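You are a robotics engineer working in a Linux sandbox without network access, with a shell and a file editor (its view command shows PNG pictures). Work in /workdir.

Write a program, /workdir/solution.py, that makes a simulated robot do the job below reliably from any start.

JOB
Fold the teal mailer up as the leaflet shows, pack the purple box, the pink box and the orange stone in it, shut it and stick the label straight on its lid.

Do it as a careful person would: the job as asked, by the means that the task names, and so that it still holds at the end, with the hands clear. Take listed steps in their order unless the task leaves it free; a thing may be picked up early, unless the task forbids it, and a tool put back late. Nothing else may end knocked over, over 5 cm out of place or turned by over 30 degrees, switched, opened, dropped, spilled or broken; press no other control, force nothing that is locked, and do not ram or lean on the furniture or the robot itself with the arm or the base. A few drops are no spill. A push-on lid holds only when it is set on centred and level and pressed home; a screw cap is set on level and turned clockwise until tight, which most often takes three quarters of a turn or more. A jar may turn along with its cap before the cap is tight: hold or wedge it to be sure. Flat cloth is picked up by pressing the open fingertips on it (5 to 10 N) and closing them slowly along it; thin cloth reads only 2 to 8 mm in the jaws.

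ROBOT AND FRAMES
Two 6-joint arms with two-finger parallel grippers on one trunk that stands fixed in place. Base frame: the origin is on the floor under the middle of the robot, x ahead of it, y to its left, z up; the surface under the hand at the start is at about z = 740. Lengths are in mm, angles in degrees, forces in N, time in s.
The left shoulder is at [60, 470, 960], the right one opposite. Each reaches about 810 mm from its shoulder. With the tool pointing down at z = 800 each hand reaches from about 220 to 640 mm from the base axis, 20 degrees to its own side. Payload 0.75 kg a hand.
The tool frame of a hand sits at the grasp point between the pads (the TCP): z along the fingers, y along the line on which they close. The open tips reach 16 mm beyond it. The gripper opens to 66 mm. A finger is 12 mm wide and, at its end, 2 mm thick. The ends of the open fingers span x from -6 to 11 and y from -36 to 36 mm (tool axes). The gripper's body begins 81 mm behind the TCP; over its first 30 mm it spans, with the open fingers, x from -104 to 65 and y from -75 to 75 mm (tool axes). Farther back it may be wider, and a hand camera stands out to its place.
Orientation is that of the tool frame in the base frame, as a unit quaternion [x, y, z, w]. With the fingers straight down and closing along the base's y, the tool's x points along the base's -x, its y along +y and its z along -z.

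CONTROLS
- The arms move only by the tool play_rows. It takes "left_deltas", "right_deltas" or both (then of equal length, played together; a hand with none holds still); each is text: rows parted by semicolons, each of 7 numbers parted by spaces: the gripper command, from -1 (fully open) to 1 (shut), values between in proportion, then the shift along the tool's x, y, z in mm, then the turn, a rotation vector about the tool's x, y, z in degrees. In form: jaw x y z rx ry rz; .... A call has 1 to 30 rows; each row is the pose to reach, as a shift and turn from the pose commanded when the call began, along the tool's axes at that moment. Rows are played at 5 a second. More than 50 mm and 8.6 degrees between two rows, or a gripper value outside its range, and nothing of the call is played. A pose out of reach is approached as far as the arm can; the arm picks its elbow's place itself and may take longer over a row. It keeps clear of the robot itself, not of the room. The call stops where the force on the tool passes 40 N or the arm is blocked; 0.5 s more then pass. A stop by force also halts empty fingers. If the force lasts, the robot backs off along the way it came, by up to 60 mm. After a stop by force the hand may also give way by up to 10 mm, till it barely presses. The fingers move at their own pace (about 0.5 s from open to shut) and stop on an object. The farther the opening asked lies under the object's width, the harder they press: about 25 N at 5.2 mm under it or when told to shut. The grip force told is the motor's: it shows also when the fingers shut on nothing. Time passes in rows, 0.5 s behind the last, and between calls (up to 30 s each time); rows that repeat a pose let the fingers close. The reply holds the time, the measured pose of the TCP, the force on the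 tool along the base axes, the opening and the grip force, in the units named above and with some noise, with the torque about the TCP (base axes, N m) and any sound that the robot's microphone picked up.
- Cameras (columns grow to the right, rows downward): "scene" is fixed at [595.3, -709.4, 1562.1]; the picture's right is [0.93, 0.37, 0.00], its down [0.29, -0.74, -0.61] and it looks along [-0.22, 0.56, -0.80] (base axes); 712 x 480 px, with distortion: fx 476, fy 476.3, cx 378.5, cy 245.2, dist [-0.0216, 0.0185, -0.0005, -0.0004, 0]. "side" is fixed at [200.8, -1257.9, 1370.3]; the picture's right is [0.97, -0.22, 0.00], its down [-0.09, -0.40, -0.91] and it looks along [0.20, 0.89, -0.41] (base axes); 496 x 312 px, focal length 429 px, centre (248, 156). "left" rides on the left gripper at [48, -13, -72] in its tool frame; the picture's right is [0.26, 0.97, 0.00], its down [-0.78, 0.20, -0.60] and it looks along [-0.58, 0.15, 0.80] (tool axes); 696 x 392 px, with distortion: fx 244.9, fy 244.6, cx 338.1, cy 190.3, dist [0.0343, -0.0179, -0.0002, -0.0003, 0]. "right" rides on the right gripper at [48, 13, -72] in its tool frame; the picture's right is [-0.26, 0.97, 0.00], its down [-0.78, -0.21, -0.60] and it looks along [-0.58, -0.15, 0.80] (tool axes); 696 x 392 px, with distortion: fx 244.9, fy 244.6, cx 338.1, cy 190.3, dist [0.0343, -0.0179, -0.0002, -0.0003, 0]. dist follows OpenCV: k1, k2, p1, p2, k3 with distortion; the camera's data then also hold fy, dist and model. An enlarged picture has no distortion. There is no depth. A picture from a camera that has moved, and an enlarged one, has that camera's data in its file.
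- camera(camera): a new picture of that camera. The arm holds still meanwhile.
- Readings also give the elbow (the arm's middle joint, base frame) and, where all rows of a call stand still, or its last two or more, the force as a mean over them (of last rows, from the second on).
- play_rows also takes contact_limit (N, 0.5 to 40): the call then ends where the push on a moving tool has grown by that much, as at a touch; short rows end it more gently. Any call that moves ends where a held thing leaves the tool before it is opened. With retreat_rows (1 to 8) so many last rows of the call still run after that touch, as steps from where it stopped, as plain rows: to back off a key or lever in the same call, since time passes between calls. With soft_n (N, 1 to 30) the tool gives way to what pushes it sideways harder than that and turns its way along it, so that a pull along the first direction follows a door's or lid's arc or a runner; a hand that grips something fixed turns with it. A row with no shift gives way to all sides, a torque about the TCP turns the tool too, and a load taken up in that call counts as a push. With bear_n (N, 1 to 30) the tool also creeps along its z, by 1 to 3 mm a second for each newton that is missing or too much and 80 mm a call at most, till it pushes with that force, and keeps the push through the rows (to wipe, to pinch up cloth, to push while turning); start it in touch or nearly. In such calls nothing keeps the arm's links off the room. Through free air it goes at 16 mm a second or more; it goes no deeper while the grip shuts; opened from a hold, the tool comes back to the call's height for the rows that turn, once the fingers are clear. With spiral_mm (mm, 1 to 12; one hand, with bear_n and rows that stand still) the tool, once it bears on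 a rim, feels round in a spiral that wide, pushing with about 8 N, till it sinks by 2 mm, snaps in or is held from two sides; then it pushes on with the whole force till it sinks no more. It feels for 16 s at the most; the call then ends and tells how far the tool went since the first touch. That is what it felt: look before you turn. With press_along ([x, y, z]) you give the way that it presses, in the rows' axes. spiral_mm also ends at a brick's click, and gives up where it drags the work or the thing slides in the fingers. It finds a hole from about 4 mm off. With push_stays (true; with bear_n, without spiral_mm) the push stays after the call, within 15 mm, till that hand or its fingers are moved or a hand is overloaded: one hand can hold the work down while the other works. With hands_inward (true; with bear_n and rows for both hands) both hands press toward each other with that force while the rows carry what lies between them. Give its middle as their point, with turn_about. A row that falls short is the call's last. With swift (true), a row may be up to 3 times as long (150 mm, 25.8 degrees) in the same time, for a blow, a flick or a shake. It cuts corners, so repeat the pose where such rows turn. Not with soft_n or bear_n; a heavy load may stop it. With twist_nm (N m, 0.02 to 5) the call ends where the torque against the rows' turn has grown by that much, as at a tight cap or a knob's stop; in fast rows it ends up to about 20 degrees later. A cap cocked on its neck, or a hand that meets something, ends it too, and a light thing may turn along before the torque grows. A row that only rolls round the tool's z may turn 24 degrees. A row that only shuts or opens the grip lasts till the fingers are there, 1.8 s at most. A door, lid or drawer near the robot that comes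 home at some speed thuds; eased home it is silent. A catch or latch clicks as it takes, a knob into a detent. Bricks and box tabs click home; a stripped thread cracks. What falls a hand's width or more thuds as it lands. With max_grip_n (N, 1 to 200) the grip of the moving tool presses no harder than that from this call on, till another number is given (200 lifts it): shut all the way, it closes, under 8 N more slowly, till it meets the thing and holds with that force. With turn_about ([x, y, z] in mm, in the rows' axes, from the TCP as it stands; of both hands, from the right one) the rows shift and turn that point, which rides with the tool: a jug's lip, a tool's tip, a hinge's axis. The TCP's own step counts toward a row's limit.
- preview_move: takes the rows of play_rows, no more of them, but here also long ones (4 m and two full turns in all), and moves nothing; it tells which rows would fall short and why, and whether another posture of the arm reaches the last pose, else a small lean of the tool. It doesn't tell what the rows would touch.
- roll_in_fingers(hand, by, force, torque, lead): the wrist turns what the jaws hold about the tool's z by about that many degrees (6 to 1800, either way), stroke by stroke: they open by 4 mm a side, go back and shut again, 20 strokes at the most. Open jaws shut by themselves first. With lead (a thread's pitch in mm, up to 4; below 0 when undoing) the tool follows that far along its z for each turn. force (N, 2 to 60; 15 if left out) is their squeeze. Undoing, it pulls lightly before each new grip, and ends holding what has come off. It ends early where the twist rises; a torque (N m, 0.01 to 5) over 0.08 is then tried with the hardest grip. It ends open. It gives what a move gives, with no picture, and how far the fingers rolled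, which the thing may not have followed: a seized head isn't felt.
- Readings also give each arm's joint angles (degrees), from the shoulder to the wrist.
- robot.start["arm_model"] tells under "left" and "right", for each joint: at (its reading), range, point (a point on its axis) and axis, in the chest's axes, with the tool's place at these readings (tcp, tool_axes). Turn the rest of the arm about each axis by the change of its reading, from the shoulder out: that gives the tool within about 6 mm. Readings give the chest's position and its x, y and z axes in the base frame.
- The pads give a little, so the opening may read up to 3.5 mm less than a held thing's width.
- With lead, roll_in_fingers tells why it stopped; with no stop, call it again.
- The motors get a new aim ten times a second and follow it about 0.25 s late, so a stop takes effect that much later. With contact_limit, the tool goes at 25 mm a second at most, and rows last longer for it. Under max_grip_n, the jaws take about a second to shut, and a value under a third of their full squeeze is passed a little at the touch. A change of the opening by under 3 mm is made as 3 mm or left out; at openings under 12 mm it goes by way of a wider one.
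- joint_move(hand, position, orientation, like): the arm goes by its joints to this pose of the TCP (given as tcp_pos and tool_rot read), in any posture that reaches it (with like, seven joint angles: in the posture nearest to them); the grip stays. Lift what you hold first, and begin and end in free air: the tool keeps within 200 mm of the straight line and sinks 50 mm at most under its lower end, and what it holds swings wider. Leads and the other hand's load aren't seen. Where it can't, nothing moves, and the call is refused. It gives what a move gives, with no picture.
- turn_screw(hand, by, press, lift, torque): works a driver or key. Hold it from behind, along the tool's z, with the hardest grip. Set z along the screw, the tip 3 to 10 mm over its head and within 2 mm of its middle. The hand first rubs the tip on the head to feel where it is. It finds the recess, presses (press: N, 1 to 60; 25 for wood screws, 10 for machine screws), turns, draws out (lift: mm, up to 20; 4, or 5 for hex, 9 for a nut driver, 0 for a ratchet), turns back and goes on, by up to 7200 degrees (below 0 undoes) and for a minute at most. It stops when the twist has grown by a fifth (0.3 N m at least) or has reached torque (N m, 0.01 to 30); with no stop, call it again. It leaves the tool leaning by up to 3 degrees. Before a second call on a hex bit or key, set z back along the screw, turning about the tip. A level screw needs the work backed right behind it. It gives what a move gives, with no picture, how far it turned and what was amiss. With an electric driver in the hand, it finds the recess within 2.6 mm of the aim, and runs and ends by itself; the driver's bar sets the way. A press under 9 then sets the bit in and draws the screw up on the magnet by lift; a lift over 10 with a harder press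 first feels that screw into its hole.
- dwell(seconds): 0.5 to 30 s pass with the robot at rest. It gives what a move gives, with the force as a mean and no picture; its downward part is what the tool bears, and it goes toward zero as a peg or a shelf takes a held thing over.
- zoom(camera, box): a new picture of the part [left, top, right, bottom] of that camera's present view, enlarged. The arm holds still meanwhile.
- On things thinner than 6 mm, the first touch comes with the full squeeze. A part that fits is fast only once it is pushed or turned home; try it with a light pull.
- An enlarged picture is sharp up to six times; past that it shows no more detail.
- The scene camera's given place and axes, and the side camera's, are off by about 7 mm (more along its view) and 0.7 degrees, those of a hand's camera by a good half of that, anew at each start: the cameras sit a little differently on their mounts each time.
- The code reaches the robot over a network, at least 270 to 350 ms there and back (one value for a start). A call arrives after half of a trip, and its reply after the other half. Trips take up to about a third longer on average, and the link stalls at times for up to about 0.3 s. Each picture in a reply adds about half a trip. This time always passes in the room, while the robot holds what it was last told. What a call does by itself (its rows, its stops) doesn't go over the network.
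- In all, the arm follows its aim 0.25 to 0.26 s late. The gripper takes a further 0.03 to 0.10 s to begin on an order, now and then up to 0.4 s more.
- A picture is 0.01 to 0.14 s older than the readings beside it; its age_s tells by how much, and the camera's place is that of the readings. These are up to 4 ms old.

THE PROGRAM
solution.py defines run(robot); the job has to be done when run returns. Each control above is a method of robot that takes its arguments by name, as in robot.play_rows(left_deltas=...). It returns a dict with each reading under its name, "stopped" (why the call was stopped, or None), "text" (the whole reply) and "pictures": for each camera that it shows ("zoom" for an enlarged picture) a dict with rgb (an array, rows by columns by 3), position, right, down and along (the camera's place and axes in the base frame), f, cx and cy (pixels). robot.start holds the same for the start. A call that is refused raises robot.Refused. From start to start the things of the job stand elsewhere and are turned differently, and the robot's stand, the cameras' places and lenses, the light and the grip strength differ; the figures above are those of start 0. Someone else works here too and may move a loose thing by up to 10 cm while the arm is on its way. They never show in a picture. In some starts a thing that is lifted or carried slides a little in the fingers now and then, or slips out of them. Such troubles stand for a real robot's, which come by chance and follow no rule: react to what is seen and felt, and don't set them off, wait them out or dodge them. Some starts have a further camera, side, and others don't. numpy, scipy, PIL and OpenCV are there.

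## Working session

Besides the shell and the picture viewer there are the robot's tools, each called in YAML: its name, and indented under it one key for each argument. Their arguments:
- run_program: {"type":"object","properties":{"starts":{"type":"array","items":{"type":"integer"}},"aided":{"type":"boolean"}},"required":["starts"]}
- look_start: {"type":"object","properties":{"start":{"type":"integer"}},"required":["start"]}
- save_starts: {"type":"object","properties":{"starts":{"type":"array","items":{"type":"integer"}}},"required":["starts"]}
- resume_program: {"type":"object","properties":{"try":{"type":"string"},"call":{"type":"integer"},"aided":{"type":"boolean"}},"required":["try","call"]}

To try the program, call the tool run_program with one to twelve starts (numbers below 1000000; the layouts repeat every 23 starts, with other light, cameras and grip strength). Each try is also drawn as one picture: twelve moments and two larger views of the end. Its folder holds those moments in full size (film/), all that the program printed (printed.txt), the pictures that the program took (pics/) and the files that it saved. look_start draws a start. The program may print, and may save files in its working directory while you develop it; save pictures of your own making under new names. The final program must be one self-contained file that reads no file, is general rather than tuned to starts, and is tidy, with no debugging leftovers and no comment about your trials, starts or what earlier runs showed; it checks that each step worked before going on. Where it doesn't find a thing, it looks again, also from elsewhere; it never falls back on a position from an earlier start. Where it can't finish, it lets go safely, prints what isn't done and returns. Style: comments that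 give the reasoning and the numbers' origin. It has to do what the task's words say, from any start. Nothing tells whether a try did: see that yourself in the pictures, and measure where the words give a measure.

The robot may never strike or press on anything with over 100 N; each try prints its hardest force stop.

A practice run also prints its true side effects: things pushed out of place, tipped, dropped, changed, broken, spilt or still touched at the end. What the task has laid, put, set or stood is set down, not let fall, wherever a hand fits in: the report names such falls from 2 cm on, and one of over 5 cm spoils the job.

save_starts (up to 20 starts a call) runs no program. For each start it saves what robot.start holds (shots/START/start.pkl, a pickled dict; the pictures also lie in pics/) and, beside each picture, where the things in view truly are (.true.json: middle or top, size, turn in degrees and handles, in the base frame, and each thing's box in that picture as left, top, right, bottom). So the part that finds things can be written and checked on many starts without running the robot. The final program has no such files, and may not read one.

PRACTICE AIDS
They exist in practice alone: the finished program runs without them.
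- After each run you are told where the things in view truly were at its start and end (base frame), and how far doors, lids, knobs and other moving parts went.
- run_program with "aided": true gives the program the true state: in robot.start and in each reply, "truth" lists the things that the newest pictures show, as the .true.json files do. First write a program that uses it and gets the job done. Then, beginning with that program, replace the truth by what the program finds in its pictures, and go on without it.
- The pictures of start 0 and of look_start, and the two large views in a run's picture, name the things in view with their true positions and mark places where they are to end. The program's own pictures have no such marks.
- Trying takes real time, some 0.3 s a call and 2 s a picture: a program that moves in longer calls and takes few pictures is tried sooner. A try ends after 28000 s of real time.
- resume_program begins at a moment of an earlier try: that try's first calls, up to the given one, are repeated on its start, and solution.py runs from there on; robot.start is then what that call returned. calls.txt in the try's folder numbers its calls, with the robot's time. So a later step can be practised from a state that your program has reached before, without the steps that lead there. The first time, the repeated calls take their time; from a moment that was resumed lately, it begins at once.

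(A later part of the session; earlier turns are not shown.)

```bash
cd /workdir && cat src/b_see.py
```

```text
# ---------------------------------------------------------------- pictures

class View:
    """A picture with its camera. p and R (right, down, along) are the best known true pose."""

    def __init__(self, picture, white=1.0):
        self.readings = None     # of a hand camera: the side, its joint angles and the way they last moved
        self.fingers = False     # and where its own fingers may show
        self.rgb = np.asarray(picture["rgb"])[..., :3]
        self.p = np.array(picture["position"], float)
        self.R = nearest_rotation(np.column_stack([picture["right"], picture["down"], picture["along"]]).astype(float))
        self.f = vec(picture["f"], picture.get("fy", picture["f"]))
        self.centre = vec(picture["cx"], picture["cy"]) - 0.5
        self.dist = np.array(picture.get("dist", np.zeros(5)), float)
        self.balance(white)

    def balance(self, white):
        """Work out the colours, given how grey looks to this camera."""
        smooth = cv2.GaussianBlur((self.rgb / white).astype(np.float32), (0, 0), 0.6)
        red, green, blue = smooth[..., 0], smooth[..., 1], smooth[..., 2]
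        # The card has half as much red as green and blue, under any of the lights; greys give 0.
        self.teal = (0.7 * green + 0.3 * blue - red) / (green + red + 30)
        self.hue = np.log((smooth[..., ::2] + 5) / (smooth[..., 1:2] + 5))
        self.bright = smooth.max(2)
        self.red = red
        # The robot and the feeder are black or dark grey, and tell nothing about what is behind them.
        self.blind = (self.bright < 60) | ((self.bright < 125) & (np.abs(self.hue).max(2) < 0.18))
        self.card = np.where(self.teal > 0.12, 1.0, -1.0 * ~self.blind).astype(np.float32)

    def seen(self, image, points):
        """An image's values at these points of the room; NaN where they are out of view."""
        ahead = (points - self.p) @ self.R[:, 2] > 0.45 * np.linalg.norm(points - self.p, axis=-1)
        return sample(image, np.where(ahead[..., None], self.project(points), -99))

    def project(self, points, p=None, R=None):
        local = (points - (self.p if p is None else p)) @ (self.R if R is None else R)
        depth = np.maximum(local[..., 2], 1e-3)
        x, y = local[..., 0] / depth, local[..., 1] / depth
        k1, k2, p1, p2, k3 = self.dist
        r = np.minimum(x * x + y * y, 3.2)       # beyond the picture's corners the polynomial folds back
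        gain = 1 + r * (k1 + r * (k2 + r * k3))
        return np.stack([x * gain + 2 * p1 * x * y + p2 * (r + 2 * x * x),
                         y * gain + p1 * (r + 2 * y * y) + 2 * p2 * x * y], -1) * self.f + self.centre

    def rays(self, pixels):
        K = np.array([[self.f[0], 0, self.centre[0]], [0, self.f[1], self.centre[1]], [0, 0, 1]])
        flat = cv2.undistortPoints(np.asarray(pixels, float).reshape(-1, 1, 2), K, self.dist)[:, 0]
        return np.c_[flat, np.ones(len(flat))] @ self.R.T

    def on_plane(self, pixels, z):
        rays = self.rays(pixels)
        return self.p + rays * ((z - self.p[2]) / np.minimum(rays[:, 2:], -1e-3))


def sample(image, pixels):
    """Bilinear lookup; NaN outside the picture."""
    pixels = np.clip(pixels, -1e4, 1e4).astype(np.float32)
    shape = pixels.shape[:-1]
    if pixels.size == 0:
        return np.zeros(shape + image.shape[2:], np.float32)
    grid = pixels if pixels.ndim == 3 else pixels.reshape(-1, 1, 2)
    found = cv2.remap(image.astype(np.float32, copy=False), grid, None, cv2.INTER_LINEAR, borderValue=(np.nan,) * 4)
    return found.reshape(shape + image.shape[2:])


# ---------------------------------------------------------------- the mailer

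# The blank in its own frame: origin in the middle of the floor panel, X to the right along the
# box, Y towards the lid. Measured on rectified pictures of the flat card, which is 3 mm thick.
CARD = 3.0
HALF_X, HALF_Y, WALL = 93.3, 52.6, 58.0


def mirrored(half):
    return half + [(-x, y) for x, y in half[::-1] if x]


def panels():
    """name: (parent, a point on its crease, the way from the crease into the panel, outline)."""
    made = {
        "floor": (None, (0, 0), (0, 1), mirrored([(HALF_X, -HALF_Y), (HALF_X, HALF_Y)])),
        "front": ("floor", (0, -HALF_Y), (0, -1), mirrored([(0, -100), (7, -103), (10, -110), (91, -110), (91, -HALF_Y)])),
        "back": ("floor", (0, HALF_Y), (0, 1), mirrored([(91, HALF_Y), (91, 111.5)])),
        "lid": ("back", (0, 110.7), (0, 1), mirrored([(83, 111.5), (83, 213)])),
        "flap": ("lid", (0, 211.7), (0, 1), mirrored([(78, 213), (78, 240), (76, 250), (71, 257.5), (63, 262.5), (54, 264)])),
    }
    ear = [(91, 55), (135, 55), (139.5, 59), (139.5, 93), (114, 108), (91, 108.5)]
    for s, tag in ((-1, "L"), (1, "R")):
        for name, parent, crease, outline in (
                ("front ear", "front", 90.0, [(x, -y) for x, y in ear]),
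                ("back ear", "back", 90.0, ear),
                ("wing", "lid", 82.0, [(83, 113), (100, 118.5), (110, 126.5), (120, 139), (132, 157), (132, 189), (83, 205)]),
                ("outer", "floor", HALF_X, [(HALF_X, -54), (152.5, -54), (152.5, 54), (HALF_X, 54)]),
                ("top", "outer " + tag, 151.3, [(152.5, -50), (158.2, -49.7), (158.2, 49.7), (152.5, 50)]),
                ("inner", "top " + tag, 158.2, [(158.2, -49.7), (215.2, -46.7), (215.2, 46.7), (158.2, 49.7)])):
            made[f"{name} {tag}"] = (parent, (s * crease, 0), (s, 0), [(s * x, y) for x, y in outline])
    return {name: (parent, vec(*at, 0), vec(*way, 0), np.array(outline, float))
            for name, (parent, at, way, outline) in made.items()}


PANELS = panels()


def rim_samples():
    """Points every 4 mm round each panel: panel name, point, outward normal, and whether the edge is cut."""
    found = {}
    for name, (_, _, _, outline) in PANELS.items():
        turn = np.sign(cv2.contourArea(outline.astype(np.float32), True))
        points, normals = [], []
        for a, b in zip(outline, np.roll(outline, -1, 0)):
            length = np.linalg.norm(b - a)
            if length >= 7:
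                along = (b - a) / length
                for t in np.linspace(2.5, length - 2.5, max(1, int(length / 4))):
                    points.append(np.r_[a + along * t, 0])
                    normals.append(vec(along[1], -along[0], 0) * turn)
        found[name] = np.array(points), np.array(normals)
    return found


RIMS = rim_samples()


def branch(name):
    """A panel with all that hang on it."""
    return [name] + [n for child, (parent, *_) in PANELS.items() if parent == name for n in branch(child)]


class Mailer:
    """Where the mailer lies and how far each crease is folded."""

    def __init__(self, x, y, yaw, angles=None):
        self.x, self.y, self.yaw = x, y, yaw
        self.angles = dict(angles or {name: 0.0 for name in PANELS if name != "floor"})

    def copy(self, **changes):
        made = Mailer(self.x, self.y, self.yaw, self.angles)
        made.__dict__.update(changes)
        return made

    def folded(self, angles):
        return Mailer(self.x, self.y, self.yaw, {**self.angles, **angles})

    @property
    def axes(self):
        return about_z(self.yaw)

    def at(self, x, y, z):
        """A point of the box's frame (z above the table) in the robot's frame."""
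        return self.axes @ vec(x, y, z) + vec(self.x, self.y, TABLE)

    def local(self, point):
        return (np.asarray(point, float) - vec(self.x, self.y, TABLE)) @ self.axes

    def frames(self):
        """For each panel the rotation and shift that take the flat blank's mid-plane to its place."""
        frames = {"floor": (self.axes, vec(self.x, self.y, TABLE + CARD / 2))}
        for name, (parent, crease, way, _) in PANELS.items():
            if parent:
                R, t = frames[parent]
                fold = turned(cross(way, UP) * self.angles[name])
                frames[name] = (R @ fold, t + R @ (crease - fold @ crease))
        return frames

    def on(self, name, x, y, z=0.0):
        """Where the blank's point (x, y) on this panel is, z off its mid-plane towards the inner face."""
        R, t = self.frames()[name]
        return R @ vec(x, y, z) + t


def inside(outline, points):
    """Which of the 2D points lie in the polygon."""
    a, b = outline, np.roll(outline, -1, 0)
    x, y = points[:, :1], points[:, 1:2]
    straddles = (a[:, 1] > y) != (b[:, 1] > y)
    with np.errstate(divide="ignore", invalid="ignore"):
        beyond = x < a[:, 0] + (y - a[:, 1]) * (b[:, 0] - a[:, 0]) / (b[:, 1] - a[:, 1])
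    return (straddles & beyond).sum(1) % 2 == 1


def surface_samples(name):
    outline = PANELS[name][3]
    grid = np.stack(np.meshgrid(*[np.arange(a + 8, b, 18) for a, b in zip(outline.min(0), outline.max(0))]), -1).reshape(-1, 2)
    grid = grid[inside(outline, grid)]
    return np.vstack([RIMS[name][0][::2], np.c_[grid, np.zeros(len(grid))]])


SURFACES = {name: surface_samples(name) for name in PANELS}


def card_points(mailer, names=PANELS):
    frames = mailer.frames()
    return np.vstack([SURFACES[name] @ frames[name][0].T + frames[name][1] for name in names])


def card_along(frames, eye, points):
    """How far along the ray from the eye through each point (1 = the point) the first panel lies."""
    first = np.full(len(points), np.inf)
    for name, (R, t) in frames.items():
        origin, rays = (eye - t) @ R, (points - eye) @ R
        outline = PANELS[name][3]
        for face in (-CARD / 2, CARD / 2):
            with np.errstate(divide="ignore", invalid="ignore"):
                reach = (face - origin[2]) / rays[:, 2]
            hits = origin[:2] + rays[:, :2] * reach[:, None]
            near = np.flatnonzero((reach > 0) & (reach < first) & (hits > outline.min(0)).all(1) & (hits < outline.max(0)).all(1))
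            near = near[inside(outline, hits[near])]
            first[near] = reach[near]
    return first


def outline_points(mailer, view, p, R):
    """The points of the card's faces that lie on its outline in this view.

    Returns their panel's name, their place on the blank, their pixels and the outline's normal there."""
    frames = mailer.frames()
    names, spots, points, normals, tangents = [], [], [], [], []
    for name, (Q, t) in frames.items():
        rim, out = RIMS[name]
        rim = rim + UP * CARD / 2 * np.sign((p - t) @ Q[:, 2])
        names += [name] * len(rim)
        spots.append(rim)
        points.append(rim @ Q.T + t)
        normals.append(out @ Q.T)
        tangents.append(np.cross(out, UP) @ Q.T)
    names, spots, points, normals, tangents = np.array(names), *map(np.vstack, (spots, points, normals, tangents))
    pixels = view.project(points, p, R)
    height, width = view.teal.shape
    keep = ((points - p) @ R[:, 2] > 25) & (pixels > 4).all(1) & (pixels < (width - 5, height - 5)).all(1)
    names, spots, points, normals, tangents, pixels = (a[keep] for a in (names, spots, points, normals, tangents, pixels))
    sight = points - p
    sight /= np.linalg.norm(sight, axis=1)[:, None]
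    side = np.cross(tangents, sight)
    side /= np.linalg.norm(side, axis=1)[:, None] + 1e-9
    facing = (side * normals).sum(1)
    side *= np.sign(facing)[:, None]
    keep = (np.abs(facing) > 0.15) & np.isinf(card_along(frames, p, points + 4 * side))
    along = view.project(points + 0.5 * tangents, p, R) - pixels
    across = np.c_[along[:, 1], -along[:, 0]] / (np.linalg.norm(along, axis=1)[:, None] + 1e-9)
    across *= np.sign((across * (view.project(points + 0.5 * side, p, R) - pixels)).sum(1))[:, None]
    return names[keep], spots[keep], pixels[keep], across[keep]


def teal_edges(view, pixels, across, reach):
    """Along each normal the nearest strong step from teal to something that is not the (black) robot."""
    steps = np.arange(-reach - 4, reach + 4.1, 0.5)
    line = pixels[:, None] + across[:, None] * steps[None, :, None]
    teal, red = sample(view.teal, line), sample(view.red, line)
    drop = np.nan_to_num(teal[:, 6:-10] - teal[:, 10:-6])
    clean = (teal[:, 2:-14] > 0.13) & (teal[:, 14:-2] < 0.08) & (red[:, 16:] > 62)
    rank = np.where(clean, drop * (1 - 0.4 * np.abs(steps[8:-8]) / reach), 0)
    best, rows = rank.argmax(1), np.arange(len(pixels))
    window = np.clip(best[:, None] + np.arange(-3, 4), 0, drop.shape[1] - 1)
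    weight = np.maximum(drop[rows[:, None], window], 0) ** 2 + 1e-9
    offset = (weight * steps[8:-8][window]).sum(1) / weight.sum(1)
    return pixels + across * offset[:, None], rank[rows, best] > 0.05


def fit_mailer(mailer, views, loose, camera_sigma, reaches=(24, 14, 8, 5, 3, 3)):
    """Fit the mailer's outline to the views.

    loose maps "x", "y", "yaw" and crease names to how far each may be off (one sigma); each camera may be
    off by camera_sigma (mm, degrees). Returns the fitted mailer, the cameras' poses, and details of the fit."""
    keys = list(loose)
    sigma = np.r_[[loose[k] for k in keys], np.tile(np.repeat(camera_sigma, 3), len(views))]
    x = np.zeros(len(sigma))

    def state(x):
        made = mailer.copy()
        for key, change in zip(keys, x):
            if key in made.angles:
                made.angles[key] += change
            else:
                setattr(made, key, getattr(made, key) + change)
        shifts = x[len(keys):].reshape(-1, 6)
        return made, [(v.p + d[:3], turned(d[3:]) @ v.R) for v, d in zip(views, shifts)]

    def misses(x, matches):
        made, poses = state(x)
        frames = made.frames()
        out = []
        for view, pose, (groups, spots, target, across) in zip(views, poses, matches):
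            points = np.empty_like(spots)
            for name, rows in groups.items():
                points[rows] = spots[rows] @ frames[name][0].T + frames[name][1]
            out.append(((view.project(points, *pose) - target) * across).sum(1))
        return np.concatenate(out)

    for reach in reaches:
        made, poses = state(x)
        matches, expected = [], 0
        for view, pose in zip(views, poses):
            names, spots, pixels, across = outline_points(made, view, *pose)
            target, seen = teal_edges(view, pixels, across, reach)
            expected += int((sample(view.red, pixels + 3 * across) > 62).sum() + (sample(view.teal, pixels + 3 * across) > 0.13).sum())
            groups = {name: np.flatnonzero(names[seen] == name) for name in set(names[seen])}
            matches.append((groups, spots[seen], target[seen], across[seen]))
        scale = max(0.7, reach / 5)
        for _ in range(2):
            miss = misses(x, matches)
            J = np.column_stack([(misses(x + d, matches) - miss) / 0.02 for d in 0.02 * np.eye(len(x))])
            # Neighbouring points err alike, so a point counts as much as a pixel error of twice the scale.
            weight = 1 / (1 + (miss / scale) ** 2) / (2 * scale) ** 2
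            information = (J.T * weight) @ J
            x = x - np.linalg.solve(information + np.diag(sigma ** -2.0), (J.T * weight) @ miss + x / sigma ** 2)
    good = int((np.abs(misses(x, matches)) < 1.5).sum())
    spread = np.sqrt(np.diag(np.linalg.inv(information + np.diag(sigma ** -2.0))))
    return (*state(x), dict(good=good, share=good / max(expected, 1), information=information, spread=dict(zip(keys, spread))))


def search_mailer(mailer, views):
    """The place within 130 mm and 45 degrees of the expected one where most of the card's surface looks teal."""
    shifts = np.stack(np.meshgrid(*[np.arange(-128.0, 129, 8)] * 2, [0]), -1).reshape(-1, 1, 3)
    best = (-np.inf, None)
    for turn in range(-44, 45, 4):
        points = card_points(mailer.copy(yaw=mailer.yaw + turn))[::6] + shifts
        score = sum(np.nan_to_num(view.seen(view.card, points)).mean(1) for view in views)
        dx, dy, _ = shifts[score.argmax(), 0]
        best = max(best, (score.max(), mailer.copy(x=mailer.x + dx, y=mailer.y + dy, yaw=mailer.yaw + turn)), key=lambda b: b[0])
    return best[1]


def silhouette(view, mailer, names):
    mask, frames = np.zeros(view.card.shape, np.uint8), mailer.frames()
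    for name in names:
        R, t = frames[name]
        cv2.fillPoly(mask, [np.round(np.clip(view.project(RIMS[name][0] @ R.T + t), -2000, 2000)).astype(np.int32)], 1)
    return mask


def scan_crease(mailer, views, name):
    """The mailer with this crease at the angle at which its panels best fill the teal that the others leave over."""
    spare = [view.card * (1 - silhouette(view, mailer, [n for n in PANELS if n not in branch(name)])) for view in views]

    def score(angle):
        # Where the views cannot tell, two pixels a degree keep the expected angle.
        shape = mailer.folded({name: angle})
        return sum((image * silhouette(view, shape, branch(name))).sum() for view, image in zip(views, spare)) - 2 * abs(angle - mailer.angles[name])

    return mailer.folded({name: max([mailer.angles[name], *range(0, 121, 3)], key=score)})
```

```bash
cd /workdir && cat src/b_things.py src/c_cal.py
```

```text
# ---------------------------------------------------------------- finding things

GOODS = {"orange stone": (83, 53, 18), "pink box": (78, 40, 16), "purple box": (118, 28, 16)}
HUES = {"orange stone": (0.36, -0.36), "pink box": (0.46, 0.20), "purple box": (0.21, 0.42)}     # log of red and blue over green
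LABEL = vec(100, 92)
FEED = TABLE + 75        # the height at which the feeder offers the label
WHOLE_TABLE = ((150, -750), (800, 650))
FOUND = 0.25             # a match that scores less is chance


def oblong(x, y0, y1=None):
    y0, y1 = (-y0, y0) if y1 is None else (y0, y1)
    return np.array([(-x, y0), (x, y0), (x, y1), (-x, y1)], float)


def oval(x, y):
    return np.array([(x * cosd(a), y * sind(a)) for a in range(0, 360, 15)])


def region(middle, radius):
    return middle[:2] - radius, middle[:2] + radius


def level_grid(area, cell, z):
    """Points of a level plane: rows run along x, columns along y."""
    return np.stack(np.meshgrid(*[np.arange(a, b, cell) for a, b in zip(*area)], [z], indexing="ij"), -1)[:, :, 0].astype(float)


def vote(values):
    """The mean of what the views say (1 for, -1 against), drawn towards 0 where few say anything."""
    values = np.nan_to_num(values)
    return values.sum(0) / ((values != 0).sum(0) + 0.2)


def match(evidence, patterns, area, yaws, cell):
    """Lay patterns of (weight, outline) parts at every place and turn on the evidence, a function of level points.

    Returns the score of the pattern that fits worst, which is 1 for a perfect match, the place and the turn."""
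    half = int(max(np.linalg.norm(outline, axis=1).max() for pattern in patterns for _, outline in pattern) / cell) + 1
    points = level_grid((np.subtract(area[0], half * cell), np.add(area[1], half * cell)), cell, 0)
    image, best = evidence(points).astype(np.float32), (-np.inf, None, None)
    for yaw in yaws:
        scores = []
        for pattern in patterns:
            template = np.zeros((2 * half + 1,) * 2, np.float32)
            for weight, outline in pattern:
                corners = (outline @ about_z(yaw)[:2, :2].T)[:, ::-1] / cell + half
                cv2.fillPoly(template, [np.round(16 * corners).astype(np.int32)], weight, shift=4)
            scores.append(cv2.matchTemplate(image, template, cv2.TM_CCORR) / np.abs(template).sum())
        score = np.min(scores, 0)
        row, column = np.unravel_index(score.argmax(), score.shape)
        if score[row, column] > best[0]:
            best = (score[row, column], points[row + half, column + half, :2], wrap(yaw))
    return best


def match_finely(evidence, patterns, area, period):
    """Search with all patterns, then settle the place with the first."""
    score, place, yaw = match(evidence, patterns, area, range(0, period, 6), 4)
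    return score, *match(evidence, patterns[:1], region(place, 7), yaw + np.arange(-8, 8.1, 0.5), 0.7)[1:]


def find_blank(views):
    """Search every place and turn for the flat blank. Returns it and how well it matched."""
    def evidence(points):
        return vote([view.seen(np.where(view.teal > 0.13, 1.0, -1.0 * (view.red > 75)), points + UP * (TABLE + CARD)) for view in views])

    outlines = [outline for *_, outline in PANELS.values()]
    pattern = [(-1, o + 14 * np.sign(o - o.mean(0))) for o in outlines] + [(1, o) for o in outlines]
    score, place, yaw = match(evidence, [pattern], WHOLE_TABLE, range(0, 360, 4), 5)
    return Mailer(*place, yaw), score


def coloured(view, name):
    """From -1 to 1: whether each pixel has this thing's colour. Its white print is filled in."""
    hue = unit(HUES[name])
    along, across = view.hue @ hue, np.abs(view.hue @ (hue[1], -hue[0]))
    has = np.clip(along / 0.12 - 2, -1, 1) * ~view.blind
    return np.where(across < 0.36 * along + 0.02, has, -1.0 * ~view.blind)


def find_goods(views, name, area=WHOLE_TABLE, base=TABLE):
    """Where one of the goods lies, and how well it matched."""
    length, width, height = GOODS[name]
    shape, heights = (oval, (0.3, 0.7)) if "stone" in name else (oblong, (0, 1))
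    images = [coloured(view, name) for view in views]

    def evidence(points):
        # A point is under the thing where both the thing's foot and its top there have its colour.
        return vote([np.minimum(*(view.seen(image, points + UP * (base + height * h)) for h in heights)) for view, image in zip(views, images)])

    pattern = [(-1, shape(length / 2 + 6, width / 2 + 6)), (1, shape(length / 2, width / 2)), (0.3, shape(length / 2 - 6, width / 2 - 6))]
    score, place, yaw = match_finely(evidence, [pattern], area, 180)
    return Thing((*place, base + height / 2), yaw, GOODS[name]), score


def find_label(view, area):
    """Where the white label lies on its dark feeder, and how well it matched."""
    light = np.where(view.fingers, 0, np.clip(np.log((view.bright + 1) / 170) / 0.35, -1.5, 1.5))

    def evidence(points):
        return np.nan_to_num(view.seen(light, points + UP * FEED))

    # The feeder shows 10 mm wide on both sides of the label and 50 mm behind it. Each side has to stand out against it.
    sides = [[(-1, oblong(3.5, -8, 46) + (s * 55, 0)), (1, oblong(3.5, -8, 46) + (s * 45, 0))] for s in (1, -1)]
    back = [(-1, oblong(46, 50, 80)), (1, oblong(46, 12, 42))]
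    whole = [(-1, oblong(58, -10, 54)), (1, oblong(*LABEL / 2)), (0.1, oblong(43, 39))]
    score, place, yaw = match_finely(evidence, [whole, back] + sides, area, 360)
    # Other edges between light and dark reach 0.4 where the label reaches 0.6 to 0.9.
    return Thing((*place, FEED - 3), yaw, (*LABEL, 8)), score - 0.25


def find_leaflet(views):
    """The leaflet on its stand, and how well it matched: two rows of five teal drawings on a page that leans back."""
    drawings = [(u + du, w) for u in range(-162, 163, 81) for du in (-18, 0, 18) for w in (58, 72, 188, 202)]
    paper = [(u, w) for u in range(-200, 201, 20) for w in (12, 132)]
    page = np.array([(u, w * cosd(63), w * sind(63)) for u, w in drawings + paper])
    images = [np.clip(view.teal / 0.04 - 1, -1, 1) * ~view.blind for view in views]

    def search(area, cell, yaws):
        feet, best = level_grid(area, cell, TABLE).reshape(-1, 1, 3), (-np.inf, None, None)
        for yaw in yaws:
            votes = vote([view.seen(image, feet + page @ about_z(yaw).T) for view, image in zip(views, images)])
            score = (votes[:, :len(drawings)].mean(1) - votes[:, len(drawings):].mean(1)) / 2
            best = max(best, (score.max(), feet[score.argmax(), 0], yaw), key=lambda b: b[0])
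        return best

    _, foot, yaw = search(((400, -600), (800, 400)), 16, (-100, -90, -80))
    score, foot, yaw = search(region(foot, 24), 4, yaw + np.arange(-6, 7, 2))
    leaflet = Thing(foot + about_z(yaw) @ vec(0, 88, 132), yaw, (426, 200, 265))
    leaflet.solid = Solid([[foot + leaflet.axes @ vec(*corner, z) for corner in oblong(213, y, 188)] for y, z in ((-12, 0), (122, 268))])
    return leaflet, score


def find_table(views, mailer):
    """The corners of the table's top within reach: the light grey oblong, square to the robot, that the blank lies on."""
    points = level_grid(((100, -900), (650, 900)), 4, TABLE)
    grey = vote([view.seen(np.where((np.abs(view.hue).max(2) < 0.07) | (view.teal > 0.13), 1.0, -1.0) * ~view.blind, points) for view in views])
    # The blank may hang over the edge, so it does not count. Other things cover only a part of any line across the table.
    for _, _, _, outline in PANELS.values():
        grey[inside(outline, mailer.local(points.reshape(-1, 3))[:, :2]).reshape(grey.shape)] = np.nan
    middle = int((mailer.y + 900) / 4)
    rows = [np.percentile(row[np.isfinite(row)], 60) for row in grey[:80, max(0, middle - 100):middle + 60]]
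    front = np.cumsum(np.subtract(rows, 0.6)).argmin()
    lines = np.percentile(np.nan_to_num(grey[front:], nan=1), 70, axis=0) - 0.8
    right, left = (mailer.y + s * 4 * np.cumsum(lines[middle::s]).argmax() for s in (-1, 1))
    return vec(points[front, 0, 0] + 2, right), vec(800, left)


def grey_of(views, mailer):
    """How a camera shows the grey table beside the flat blank."""
    spots = np.array([mailer.at(s * x, y, 0) for s in (1, -1) for x, y in ((180, 75), (180, -75), (160, 120), (160, 170), (120, 230), (100, 260), (235, 0))])
    colours = np.vstack([view.seen(view.rgb, spots) for view in views])
    colours = colours[(np.nan_to_num(colours).min(1) > 120) & (colours.max(1) < 250)]
    return np.median(colours / colours.mean(1, keepdims=True), 0) if len(colours) > 3 else 1.0


def feeder_of(label):
    """The label overhangs the feeder's front."""
    return Thing((*(label.middle + label.axes @ vec(0, 41, 0))[:2], (TABLE + FEED) / 2), label.yaw, (120, 110, FEED - TABLE))


# ---------------------------------------------------------------- calibrating the arms

def finger_wire(opening):
    """Points on the outline of the last 25 mm of both fingers, as the hand camera sees them, and points just past them."""
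    edges = (((12.4, 12.8, -9), (7.2, 2.2, 16), 7), ((7.2, 0, 16), (-2.5, 0, 16), 3), ((-2.5, 0, 16), (-11.1, 2.3, -9), 7))
    points, beyond = [], []
    for s in (-1, 1):
        for a, b, count in edges:
            a, b = (vec(v[0], s * (v[1] + opening / 2), v[2]) for v in (a, b))
            for f in np.linspace(0.15, 0.85, count) if count > 3 else (0.35, 0.55, 0.75):
                points.append(a + (b - a) * f)
                beyond.append(points[-1] + 0.3 * s * unit(b - a))
    return np.array(points), np.array(beyond)


def camera_seat(arm, views):
    """How far the hand camera sits from its nominal place, from the open fingers' outline in its pictures."""
    view = views[0]
    image = np.mean([v.bright for v in views], 0)       # the fingers stay, the background averages out
    points, beyond = finger_wire(66)

    def pixels(shift):
        return view.project(points - shift, arm.lens, arm.lens_axes)

    along = view.project(beyond, arm.lens, arm.lens_axes) - pixels(0)
    out = np.c_[-along[:, 1], along[:, 0]] / np.linalg.norm(along, axis=1)[:, None]
    grid = np.stack(np.meshgrid(*[np.arange(-13.0, 14)] * 3), -1).reshape(-1, 1, 3)
    tone = np.log(image + 15)
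    contrast = np.clip(sample(tone, pixels(grid) + 2 * out) - sample(tone, pixels(grid) - 2 * out), -0.5, 0.7)
    shift = grid[np.argmax(contrast.mean(1) - 2e-4 * (grid[:, 0] ** 2).sum(1)), 0]
    steps = np.arange(-4, 4.1, 0.25)
    for _ in range(3):
        line = sample(image, pixels(shift)[:, None] + out[:, None] * steps[None, :, None])
        rise = np.maximum(line[:, 8:] - line[:, :-8], 0) ** 4 + 1e-6
        target = pixels(shift) + out * ((rise * steps[4:-4]).sum(1) / rise.sum(1))[:, None]
        shift = least_squares(lambda d: np.r_[((pixels(d) - target) * out).sum(1), 0.05 * d], shift, loss="soft_l1", f_scale=0.4).x
    return shift


class Sighting:
    """A hand camera's pose relative to the mailer, with the arm's readings at that moment."""

    def __init__(self, arm, mailer, pose, information):
        self.side, self.q, self.way, self.load = arm.side, arm.q.copy(), arm.way.copy(), arm.load_signs(arm.q)
        self.p, self.R = mailer.local(pose[0]), mailer.axes.T @ pose[1]
        into = np.kron(np.eye(2), mailer.axes)
        # What the error model leaves unexplained is about 0.7 mm and 0.15 degrees.
        covariance = np.linalg.inv(into.T @ information @ into + 1e-4 * np.eye(6)) + np.diag([0.5] * 3 + [0.02] * 3)
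        self.whiten = np.linalg.cholesky(np.linalg.inv(covariance)).T


def calibrate(arms, mailer, sightings, seats):
    """Fit both arms' errors and the mailer's place to the sightings. Returns the mailer and each sighting's misfit."""
    sigma = {side: ERROR_SIGMA.copy() for side in SIDES}
    prior = {side: np.zeros(30) for side in SIDES}
    for side, seat in seats.items():
        prior[side][SEAT][:3], sigma[side][SEAT][:3] = seat, 0.4

    def misses(side, error, place):
        placed = Mailer(*place)
        out = [(error - prior[side]) / sigma[side]]
        for s in sightings:
            if s.side == side:
                p, R = arms[side].camera_pose(s.q, error, s.way, s.load)
                out.append(s.whiten @ np.r_[placed.local(p) - s.p, np.degrees(cv2.Rodrigues(placed.axes.T @ R @ s.R.T)[0].ravel())])
        return np.concatenate(out)

    x = np.r_[arms["left"].error, arms["right"].error, mailer.x, mailer.y, mailer.yaw]
    for _ in range(4):
        normal, gradient, misfit = np.eye(63) * 1e-4, np.zeros(63), []
        for k, side in enumerate(SIDES):
            columns = np.r_[30 * k:30 * k + 30, 60:63]
            own = x[columns]
            miss = misses(side, own[:30], own[30:])
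            J = np.column_stack([(misses(side, (own + d)[:30], (own + d)[30:]) - miss) / 0.01 for d in 0.01 * np.eye(33)])
            size = np.sqrt((miss[30:].reshape(-1, 6) ** 2).mean(1))
            weight = np.r_[np.ones(30), np.repeat(1 / np.maximum(size / 1.5, 1), 6)]
            normal[np.ix_(columns, columns)] += (J.T * weight) @ J
            gradient[columns] += (J.T * weight) @ miss
            misfit += list(size)
        x = x - np.linalg.solve(normal, gradient)
    arms["left"].error, arms["right"].error = x[:30], x[30:60]
    return mailer.copy(x=x[60], y=x[61], yaw=x[62]), np.array(misfit)
```

```bash
cd /workdir && cat src/d_shape.py src/e_survey.py
```

```text
# ---------------------------------------------------------------- keeping the hands clear

class Solid:
    """A convex body, given as rings of four corners each."""

    def __init__(self, rings):
        rings = np.array(rings, float)
        self.planes = np.unique(ConvexHull(rings.reshape(-1, 3)).equations.round(4), axis=0)
        edges = [(r[k], r[k - 1]) for r in rings for k in range(4)] + [(a[k], b[k]) for a, b in zip(rings, rings[1:]) for k in range(4)]
        self.points = np.unique(np.vstack([np.linspace(a, b, int(np.linalg.norm(b - a) / 22) + 2) for a, b in edges]).round(2), axis=0)

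    def distance(self, points):
        return (points @ self.planes[:, :3].T + self.planes[:, 3]).max(1)


def block(middle, axes, size):
    return Solid([[middle + axes @ (vec(a, b, c) * size / 2) for a, b in ((-1, -1), (1, -1), (1, 1), (-1, 1))] for c in (-1, 1)])


class Thing:
    """A block that stands level: its middle, the heading of its first side, and its size."""

    def __init__(self, middle, yaw, size):
        self.middle, self.yaw, self.size = np.array(middle, float), yaw, np.array(size, float)
        self.axes = about_z(yaw)
        self.solid = block(self.middle, self.axes, self.size)

    def gap(self, points):
        """How near the points come, seen from above."""
        return (np.abs((points - self.middle) @ self.axes) - self.size / 2)[:, :2].max(1).min()


def hand_part(*sections):
    """From rectangular sections: depth behind the fingertips, x from, x to, y from, y to."""
    return Solid([[(x0, y0, -d), (x1, y0, -d), (x1, y1, -d), (x0, y1, -d)] for d, x0, x1, y0, y1 in sections])


# Measured on pictures of the gripper; the origin is the point between the fingertips' ends.
FINGER = hand_part((0, -4.8, 4.9, 0, 2.2), (30, -16, 14, 0, 14), (65, -28, 28, 0, 25), (90, -28, 28, 0, 25))
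PALM = (hand_part((88, -32, 28, -75, 75), (125, -32, 28, -75, 75)),       # rail
        hand_part((125, -37, 33, -35, 35), (245, -37, 33, -35, 35)),      # motor and wrist
        hand_part((86, 28, 64, -26, 26), (122, 28, 64, -26, 26)),         # the camera in use
        hand_part((100, -114, -32, -26, 26), (165, -114, -32, -26, 26)))  # the stalk opposite
PALM_POINTS = np.vstack([part.points for part in PALM])


def hand_points(station):
    """Points on the palm and on the fingers of a hand at this station."""
    tip, R, jaw = station
    finger = FINGER.points + (0, 16.5 * (1 - jaw), 0)
    return PALM_POINTS @ R.T + tip, np.vstack([finger, finger * (1, -1, 1)]) @ R.T + tip


def hand_distance(station, points, fingers=True):
    """How near the points come to the hand, or to its palm alone."""
    tip, R, jaw = station
    local = (points - tip) @ R
    local = local[(np.abs(local - (-25, 0, -120)) < (140, 125, 175)).all(1)]
    if not len(local):
        return 50.0
    parts = [part.distance(local).min() for part in PALM]
    if fingers:
        parts.append(FINGER.distance(np.c_[local[:, 0], np.abs(local[:, 1]) - 16.5 * (1 - jaw), local[:, 2]]).min())
    return min(parts)


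def hands_apart(a, b):
    """The gap between two hands at these stations, less 4 mm as their shapes are only sampled."""
    return min(hand_distance(a, np.vstack(hand_points(b))), hand_distance(b, np.vstack(hand_points(a)))) - 4


def plate_distance(points):
    """The plate that carries the arms ends at x = 175 and is 833 high."""
    return np.maximum(points[:, 0] - 175, points[:, 2] - 833).min()


class Surroundings:
    """What a hand has to keep clear of: the table, the robot's own plate, things, card that stands up, the other hand."""

    def __init__(self, things, mailers, touched=(), others=(), load=None):
        self.things, self.others, self.load = things, others, load
        card = np.unique(np.vstack([card_points(m, [name for name in PANELS if name not in touched or name == "floor"]) for m in mailers]).round(1), axis=0)
        self.points = np.vstack([card[card[:, 2] > TABLE + 8]] + [thing.points for thing in things])

    def clearance(self, station):
        palm, fingers = hand_points(station)
        hand = np.vstack([palm, fingers])
        gaps = [palm[:, 2].min() - TABLE - CARD, plate_distance(hand), hand_distance(station, self.points)]
        gaps += [thing.distance(hand).min() for thing in self.things]
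        gaps += [hands_apart(station, other) for other in self.others]
        if self.load:
            tip, R = station[:2]
            gaps += [self.load.distance((self.points - tip) @ R).min(), plate_distance(self.load.points @ R.T + tip)]
            gaps += [thing.distance(self.load.points @ R.T + tip).min() for thing in self.things]
        return min(gaps)


def some(stations, count=5):
    return [stations[k] for k in np.unique(np.linspace(0, len(stations) - 1, count).round().astype(int))]


def cheapest(plans):
    """Of plans that begin with their cost."""
    return min(plans, key=lambda plan: plan[0], default=(np.inf, None, None, None))


def leaning(out, lean, slant=0.0, roll=0.0):
    """Tool axes: the fingers down and closing along out, the wrist leaning towards out, then slanted round it."""
    return turned(out * slant) @ tool_axes(-UP * cosd(lean) - out * sind(lean), out) @ about_z(roll)


def low_corner(R, width=2.2):
    """How far a fingertip's lowest corner lies under its middle."""
    return 5 * abs(R[2, 0]) + width * abs(R[2, 1])


def backed(station, distance, jaw=None):
    """The station drawn back along the fingers."""
    return station[0] - distance * station[1][:, 2], station[1], station[2] if jaw is None else jaw


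def raised(station, height):
    return (station[0] + UP * height,) + tuple(station[1:])


class Hands(Rig):
    """The robot, choosing among ways to hold its hands and finding paths between them.

    A station is the place of the fingertips, the tool's axes and the jaw. A way is a cost and a list of stations."""

    def __init__(self, robot):
        super().__init__(robot)
        self.mailer = None
        self.things = {}         # what else stands on the table, by name

    def station(self, side):
        return self.arms[side].aim() + (self.arms[side].jaw,)

    def around(self, side, touched=(), mailers=None, others=None):
        others = [self.station(other_side(side))] if others is None else others
        things = [thing.solid for name, thing in self.things.items() if name not in touched]
        return Surroundings(things, mailers or [self.mailer or Mailer(400, 0, -90)], touched, others, self.load)

    def rank(self, side, ways, around, count=1, wanted=20):
        """The cheapest ways, once tight reach and a clearance of less than wanted (mm) are charged for."""
        arm, reached, found = self.arms[side], [], []
        for cost, stations in ways:
            q, room = arm.postures(stations)
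            # Between stations that are near each other the hand goes straight, so no joint may swing round.
            near = np.linalg.norm(np.diff([s[0] for s in stations], axis=0), axis=1) < 90
            if room.min() > 0 and np.abs(np.diff(q, axis=0))[near].max(initial=0) < 100:
                reached.append((cost + max(0, 30 - room.min()) ** 2 / 30 + np.abs(q[:, 5]).max() / 60, len(reached), stations, q))
        for cost, _, stations, q in sorted(reached):
            if len(found) >= count and cost >= found[count - 1][0]:
                break
            gap = wanted
            for station, angles in zip(some(stations), some(q)):
                if gap > 3:
                    # The robot shuns its plate by its own readings, which are a little off.
                    tcp, R = arm.chain(angles)[:2]
                    gap = min(gap, around.clearance(station), plate_distance(np.vstack(hand_points((tcp + R @ TIP, R, station[2])))) - 3)
            if gap > 3:
                found = sorted(found + [(cost + (wanted - gap) ** 2 / 6, stations)], key=lambda f: f[0])
        return found[:count]

    def best(self, side, ways, around, wanted=20):
        return (self.rank(side, ways, around, 1, wanted) or [(np.inf, None)])[0]

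    def choose(self, side, ways, around, purpose):
        stations = self.best(side, ways, around)[1]
        if stations is None:
            raise Trouble(f"the {side} hand has no room to {purpose}")
        return stations

    def either(self, ways, touched, mailer=None, wanted=20):
        """The cost, the hand and the stations of the cheapest way that either hand has alone."""
        ways = list(ways)
        plans = {side: self.best(side, ways, self.around(side, touched, [mailer or self.mailer], []), wanted) for side in SIDES}
        return cheapest((cost, side, stations) for side, (cost, stations) in plans.items())

    def pair(self, side, ways, touched, helps, held, mailers):
        """The cost, the hand and its stations, and the other hand's, which stays at the end of its way to help.

        Loose goods are left out of account, as they can be put aside."""
        works = self.rank(side, ways, self.around(side, [*touched, *GOODS], mailers[:1], []), 20)
        holds = self.rank(other_side(side), helps, self.around(other_side(side), [*held, *GOODS], mailers, []), 300) if works else []
        found = (np.inf, side, None, None)
        for (cost, work), (more, hold) in itertools.product(works, holds):
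            gap = 20
            for a, b in itertools.product(some(work)[::-1], hold[::-1]) if cost + more < found[0] else ():
                gap = min(gap, hands_apart(a, b))
                if gap <= 3:
                    break
            else:
                found = cheapest([found, (cost + more + (20 - gap) ** 2 / 6, side, work, hold)])
        return found

    def travel(self, side, goal, settle=False):
        """Go from one free place to another by the joints, over whatever stands between."""
        arm, around, start = self.arms[side], self.around(side), self.station(side)
        enough = min(25, around.clearance(start) - 2, around.clearance(goal) - 2)
        paths = []
        for height in (0, 40, 80, 130, 190, 250):
            ends = []
            for tip, R, jaw in (start, goal):
                above = [(tip + UP * height + unit((arm.points[1] - tip) * (1, 1, 0)) * back, R, jaw) for back in range(0, height + 1, 20)]
                ends.append(above[np.argmax(np.minimum(arm.postures(above)[1], 3))])
            q = arm.postures([start] + ends + [goal])[0]
            rows = []
            for a, b, jaw in zip(q, q[1:], (start[2], goal[2], goal[2])):
                count = int(np.ceil(np.abs((b - a) / (3, 3, 4, 7, 6, 7)).max() + 1e-6))
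                rows += [(a + (b - a) * f, jaw) for f in np.arange(1, count + 1) / count]
            poses = [arm.true_pose(q, way=np.zeros(6)) + (jaw,) for q, jaw in rows[::2]]
            paths.append((min(around.clearance((tcp + R @ TIP, R, jaw)) for tcp, R, jaw in poses), rows))
            if paths[-1][0] >= enough:
                break
        rows = max(paths, key=lambda path: path[0])[1]
        rows[-1] = (arm.posture(*goal[:2], rows[-1][0])[0], goal[2])
        self.play(side, rows, settle)

    def rest(self, side):
        """The hand's station beside the work, high and out of the way."""
        return vec(300, 400 * self.arms[side].sign, 1000), tool_axes(-UP, vec(0, 1, 0)), OPEN

    def park(self, side):
        if np.linalg.norm(self.station(side)[0] - self.rest(side)[0]) > 5:
            self.travel(side, self.rest(side))

    def approach(self, side, stations):
        """Bring a hand to the first of its stations, after sending the other aside if that one is near any."""
        other = self.station(other_side(side))
        if min(np.linalg.norm(other[0] - s[0]) for s in stations) < 330:
            self.park(other_side(side))
        self.travel(side, stations[0])


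# ---------------------------------------------------------------- getting to know the scene

def finger_mask(arm, view):
    """Where a hand's fingers may show in its picture, with 12 pixels to spare for the camera's seat."""
    mask, finger = np.zeros(view.card.shape, np.uint8), FINGER.points + (0, arm.opening / 2, 0)
    for s in (1, -1):
        pixels = view.project(finger * (1, s, 1) + TIP, arm.lens, arm.lens_axes)
        cv2.fillConvexPoly(mask, cv2.convexHull(np.clip(pixels, -3000, 3000).astype(np.int32)), 1)
    return cv2.dilate(mask, np.ones((25, 25), np.uint8)) > 0


class Surveyor(Hands):
    def __init__(self, robot):
        super().__init__(robot)
        self.white = {}          # how grey looks to each hand camera
        self.table = None        # its near right and far left corner

    def look(self, camera):
        view = View(self.call("camera", camera=camera)["pictures"][camera], self.white.get(camera, 1.0))
        if camera in SIDES:
            arm = self.arms[camera]
            view.readings = camera, arm.q.copy(), arm.way.copy()
            view.p, view.R = arm.camera_pose(arm.q)
            view.fingers = finger_mask(arm, view)
        return view

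    def peer_ways(self, side, target, distance, slant):
        """Ways to look at a spot from so many degrees off the vertical. It shows in the part of the picture that the open fingers leave free."""
        arm = self.arms[side]
        out = unit((target - arm.points[0]) * (1, 1, 0))
        for lean, roll, more in itertools.product((-10, 0, 15, 30, 45), range(-180, 180, 20), (0, 60, 120)):
            R = tool_axes(out * sind(lean) - UP * cosd(lean), cross(UP, out)) @ about_z(roll)
            sight = R @ arm.lens_axes @ vec(0, -sind(15), cosd(15))
            cost = abs(np.degrees(np.arccos(-sight[2])) - slant) / 2 + slant * abs(roll) / 400 + more / 6
            yield cost, [(target - (distance + more) * sight + R @ (TIP - arm.lens), R, OPEN)]

    def peer(self, side, target, distance, slant=0):
        self.travel(side, *self.choose(side, self.peer_ways(side, target, distance, slant), self.around(side), "look"))
        return self.look(side)

    def overlook(self, distance):
        """Pictures of the whole table from above."""
        views = []
        for side in SIDES:
            self.park(other_side(side))
            views += [self.peer(side, vec(x, y * self.arms[side].sign, TABLE), distance) for x, y in ((350, 420), (520, 370), (520, 130), (330, 130))]
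        self.park(side)
        return views

    def take_stock(self, views):
        """Note where the things stand. Returns the names of those that these views do not show."""
        for side in SIDES:
            own = [view for view in views if view.readings[0] == side]
            for view in own:
                view.p, view.R = self.arms[side].camera_pose(view.readings[1], way=view.readings[2])
            self.white[side] = grey_of(own, self.mailer)
            for view in own:
                view.balance(self.white[side])
        self.table = find_table(views, self.mailer)
        found = {name: find_goods(views, name, self.table) for name in GOODS}
        found["label"] = max((find_label(view, self.table) for view in views), key=lambda f: f[1])
        found["leaflet"] = find_leaflet(views)
        self.things.update({name: thing for name, (thing, score) in found.items() if score > FOUND})
        if "label" in self.things:
            self.things["feeder"] = feeder_of(self.things["label"])
        return [name for name in (*GOODS, "label") if name not in self.things]

    def calibrate_arm(self, side, sightings, seats):
        """Look at the flat blank from postures like those of the work, and fit the arm's errors to what is seen."""
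        arm, views, misfit = self.arms[side], [], []
        middle = self.mailer.at(0, 20, 0)
        out = unit((middle - arm.points[0]) * (1, 1, 0))
        across = cross(UP, out) * arm.sign
        # How far short of the blank's middle and how high the fingertips are, their lean out and across, and their roll.
        for short, height, lean, slant, roll in ((90, 230, 5, 0, 0), (60, 150, 15, -20, 40), (60, 110, 35, -25, 0), (20, 110, 35, 25, 10),
                                                 (50, 120, 10, 30, -50), (40, 100, 25, 0, -100), (100, 90, 0, 0, 50)):
            R = tool_axes(out * np.tan(np.radians(lean)) + across * np.tan(np.radians(slant)) - UP, cross(UP, out)) @ about_z(arm.sign * roll)
            ways = [(abs(more), [(middle - out * (short + more) + UP * height, R, OPEN)]) for more in range(-60, 200, 20)]
            stations = self.best(side, ways, self.around(side), 40)[1]
            if stations:
                self.travel(side, stations[0])
                views.append(self.look(side))
                self.sight(arm, views[-1], sightings)
                if len(views) >= 3:
                    seats[side] = camera_seat(arm, views)
                self.mailer, misfit = calibrate(self.arms, self.mailer, sightings, seats)
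        self.park(side)
        # The error model explains sightings of a blank that lay still to about one sigma.
        if sum(s.side == side for s in sightings) < max(5, len(views) - 1) or max(misfit) > 3:
            raise Trouble(f"the {side} hand's pictures of the blank do not agree")

    def sight(self, arm, view, sightings):
        """Work out from the flat blank's outline where this picture was taken."""
        wide = sum(s.side == arm.side for s in sightings) < 3
        tries = [self.mailer] + ([find_blank([view])[0]] if wide else [])
        fits = [(fit_mailer(m, [view], {}, (12, 4), (40, 28, 20, 14, 8, 5, 3, 3) if wide else (20, 14, 8, 5, 3, 3)), m) for m in tries]
        (_, poses, fit), placed = max(fits, key=lambda f: f[0][2]["good"])
        if fit["good"] >= 60 and fit["share"] > 0.6:
            sightings.append(Sighting(arm, placed, poses[0], fit["information"]))

    def survey(self):
        """Find everything roughly, so as to keep clear of it; calibrate the arms on the blank; then find it exactly."""
        views = self.overlook(480)
        self.mailer = find_blank(views)[0]
        self.take_stock(views)
        sightings, seats = [], {}
        for side in SIDES:
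            self.calibrate_arm(side, sightings, seats)
        self.things = {}
        missing = self.take_stock(views)
        for distance in (400, 540):
            missing = missing and self.take_stock(self.overlook(distance))
        if missing:
            raise Trouble(f"the {missing[0]} is nowhere to be seen")

    def locate(self, *creases, sides=SIDES):
        """Find the mailer again with these hands' cameras. Any angle is allowed for the named creases."""
        for distance, slant in ((340, 45), (380, 25), (460, 0)):
            views = [self.peer(side, self.mailer.at(0, 30, 30), distance, slant) for side in sides]
            for mailer in (self.mailer, None):
                mailer = mailer or search_mailer(self.mailer, views)
                for name in creases:
                    mailer = scan_crease(mailer, views, name)
                loose = {"x": 15, "y": 15, "yaw": 6, **{name: 4 for name, angle in mailer.angles.items() if abs(angle) > 5 or name in creases}}
                # Calibrated, the cameras are good to 0.7 mm and 0.15 degrees.
                mailer, _, fit = fit_mailer(mailer, views, loose, (0.7, 0.15))
                if fit["share"] > 0.6 and fit["good"] > 50:
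                    self.mailer = mailer
                    return
        raise Trouble("the mailer is not to be seen in the shape that it should have")
```

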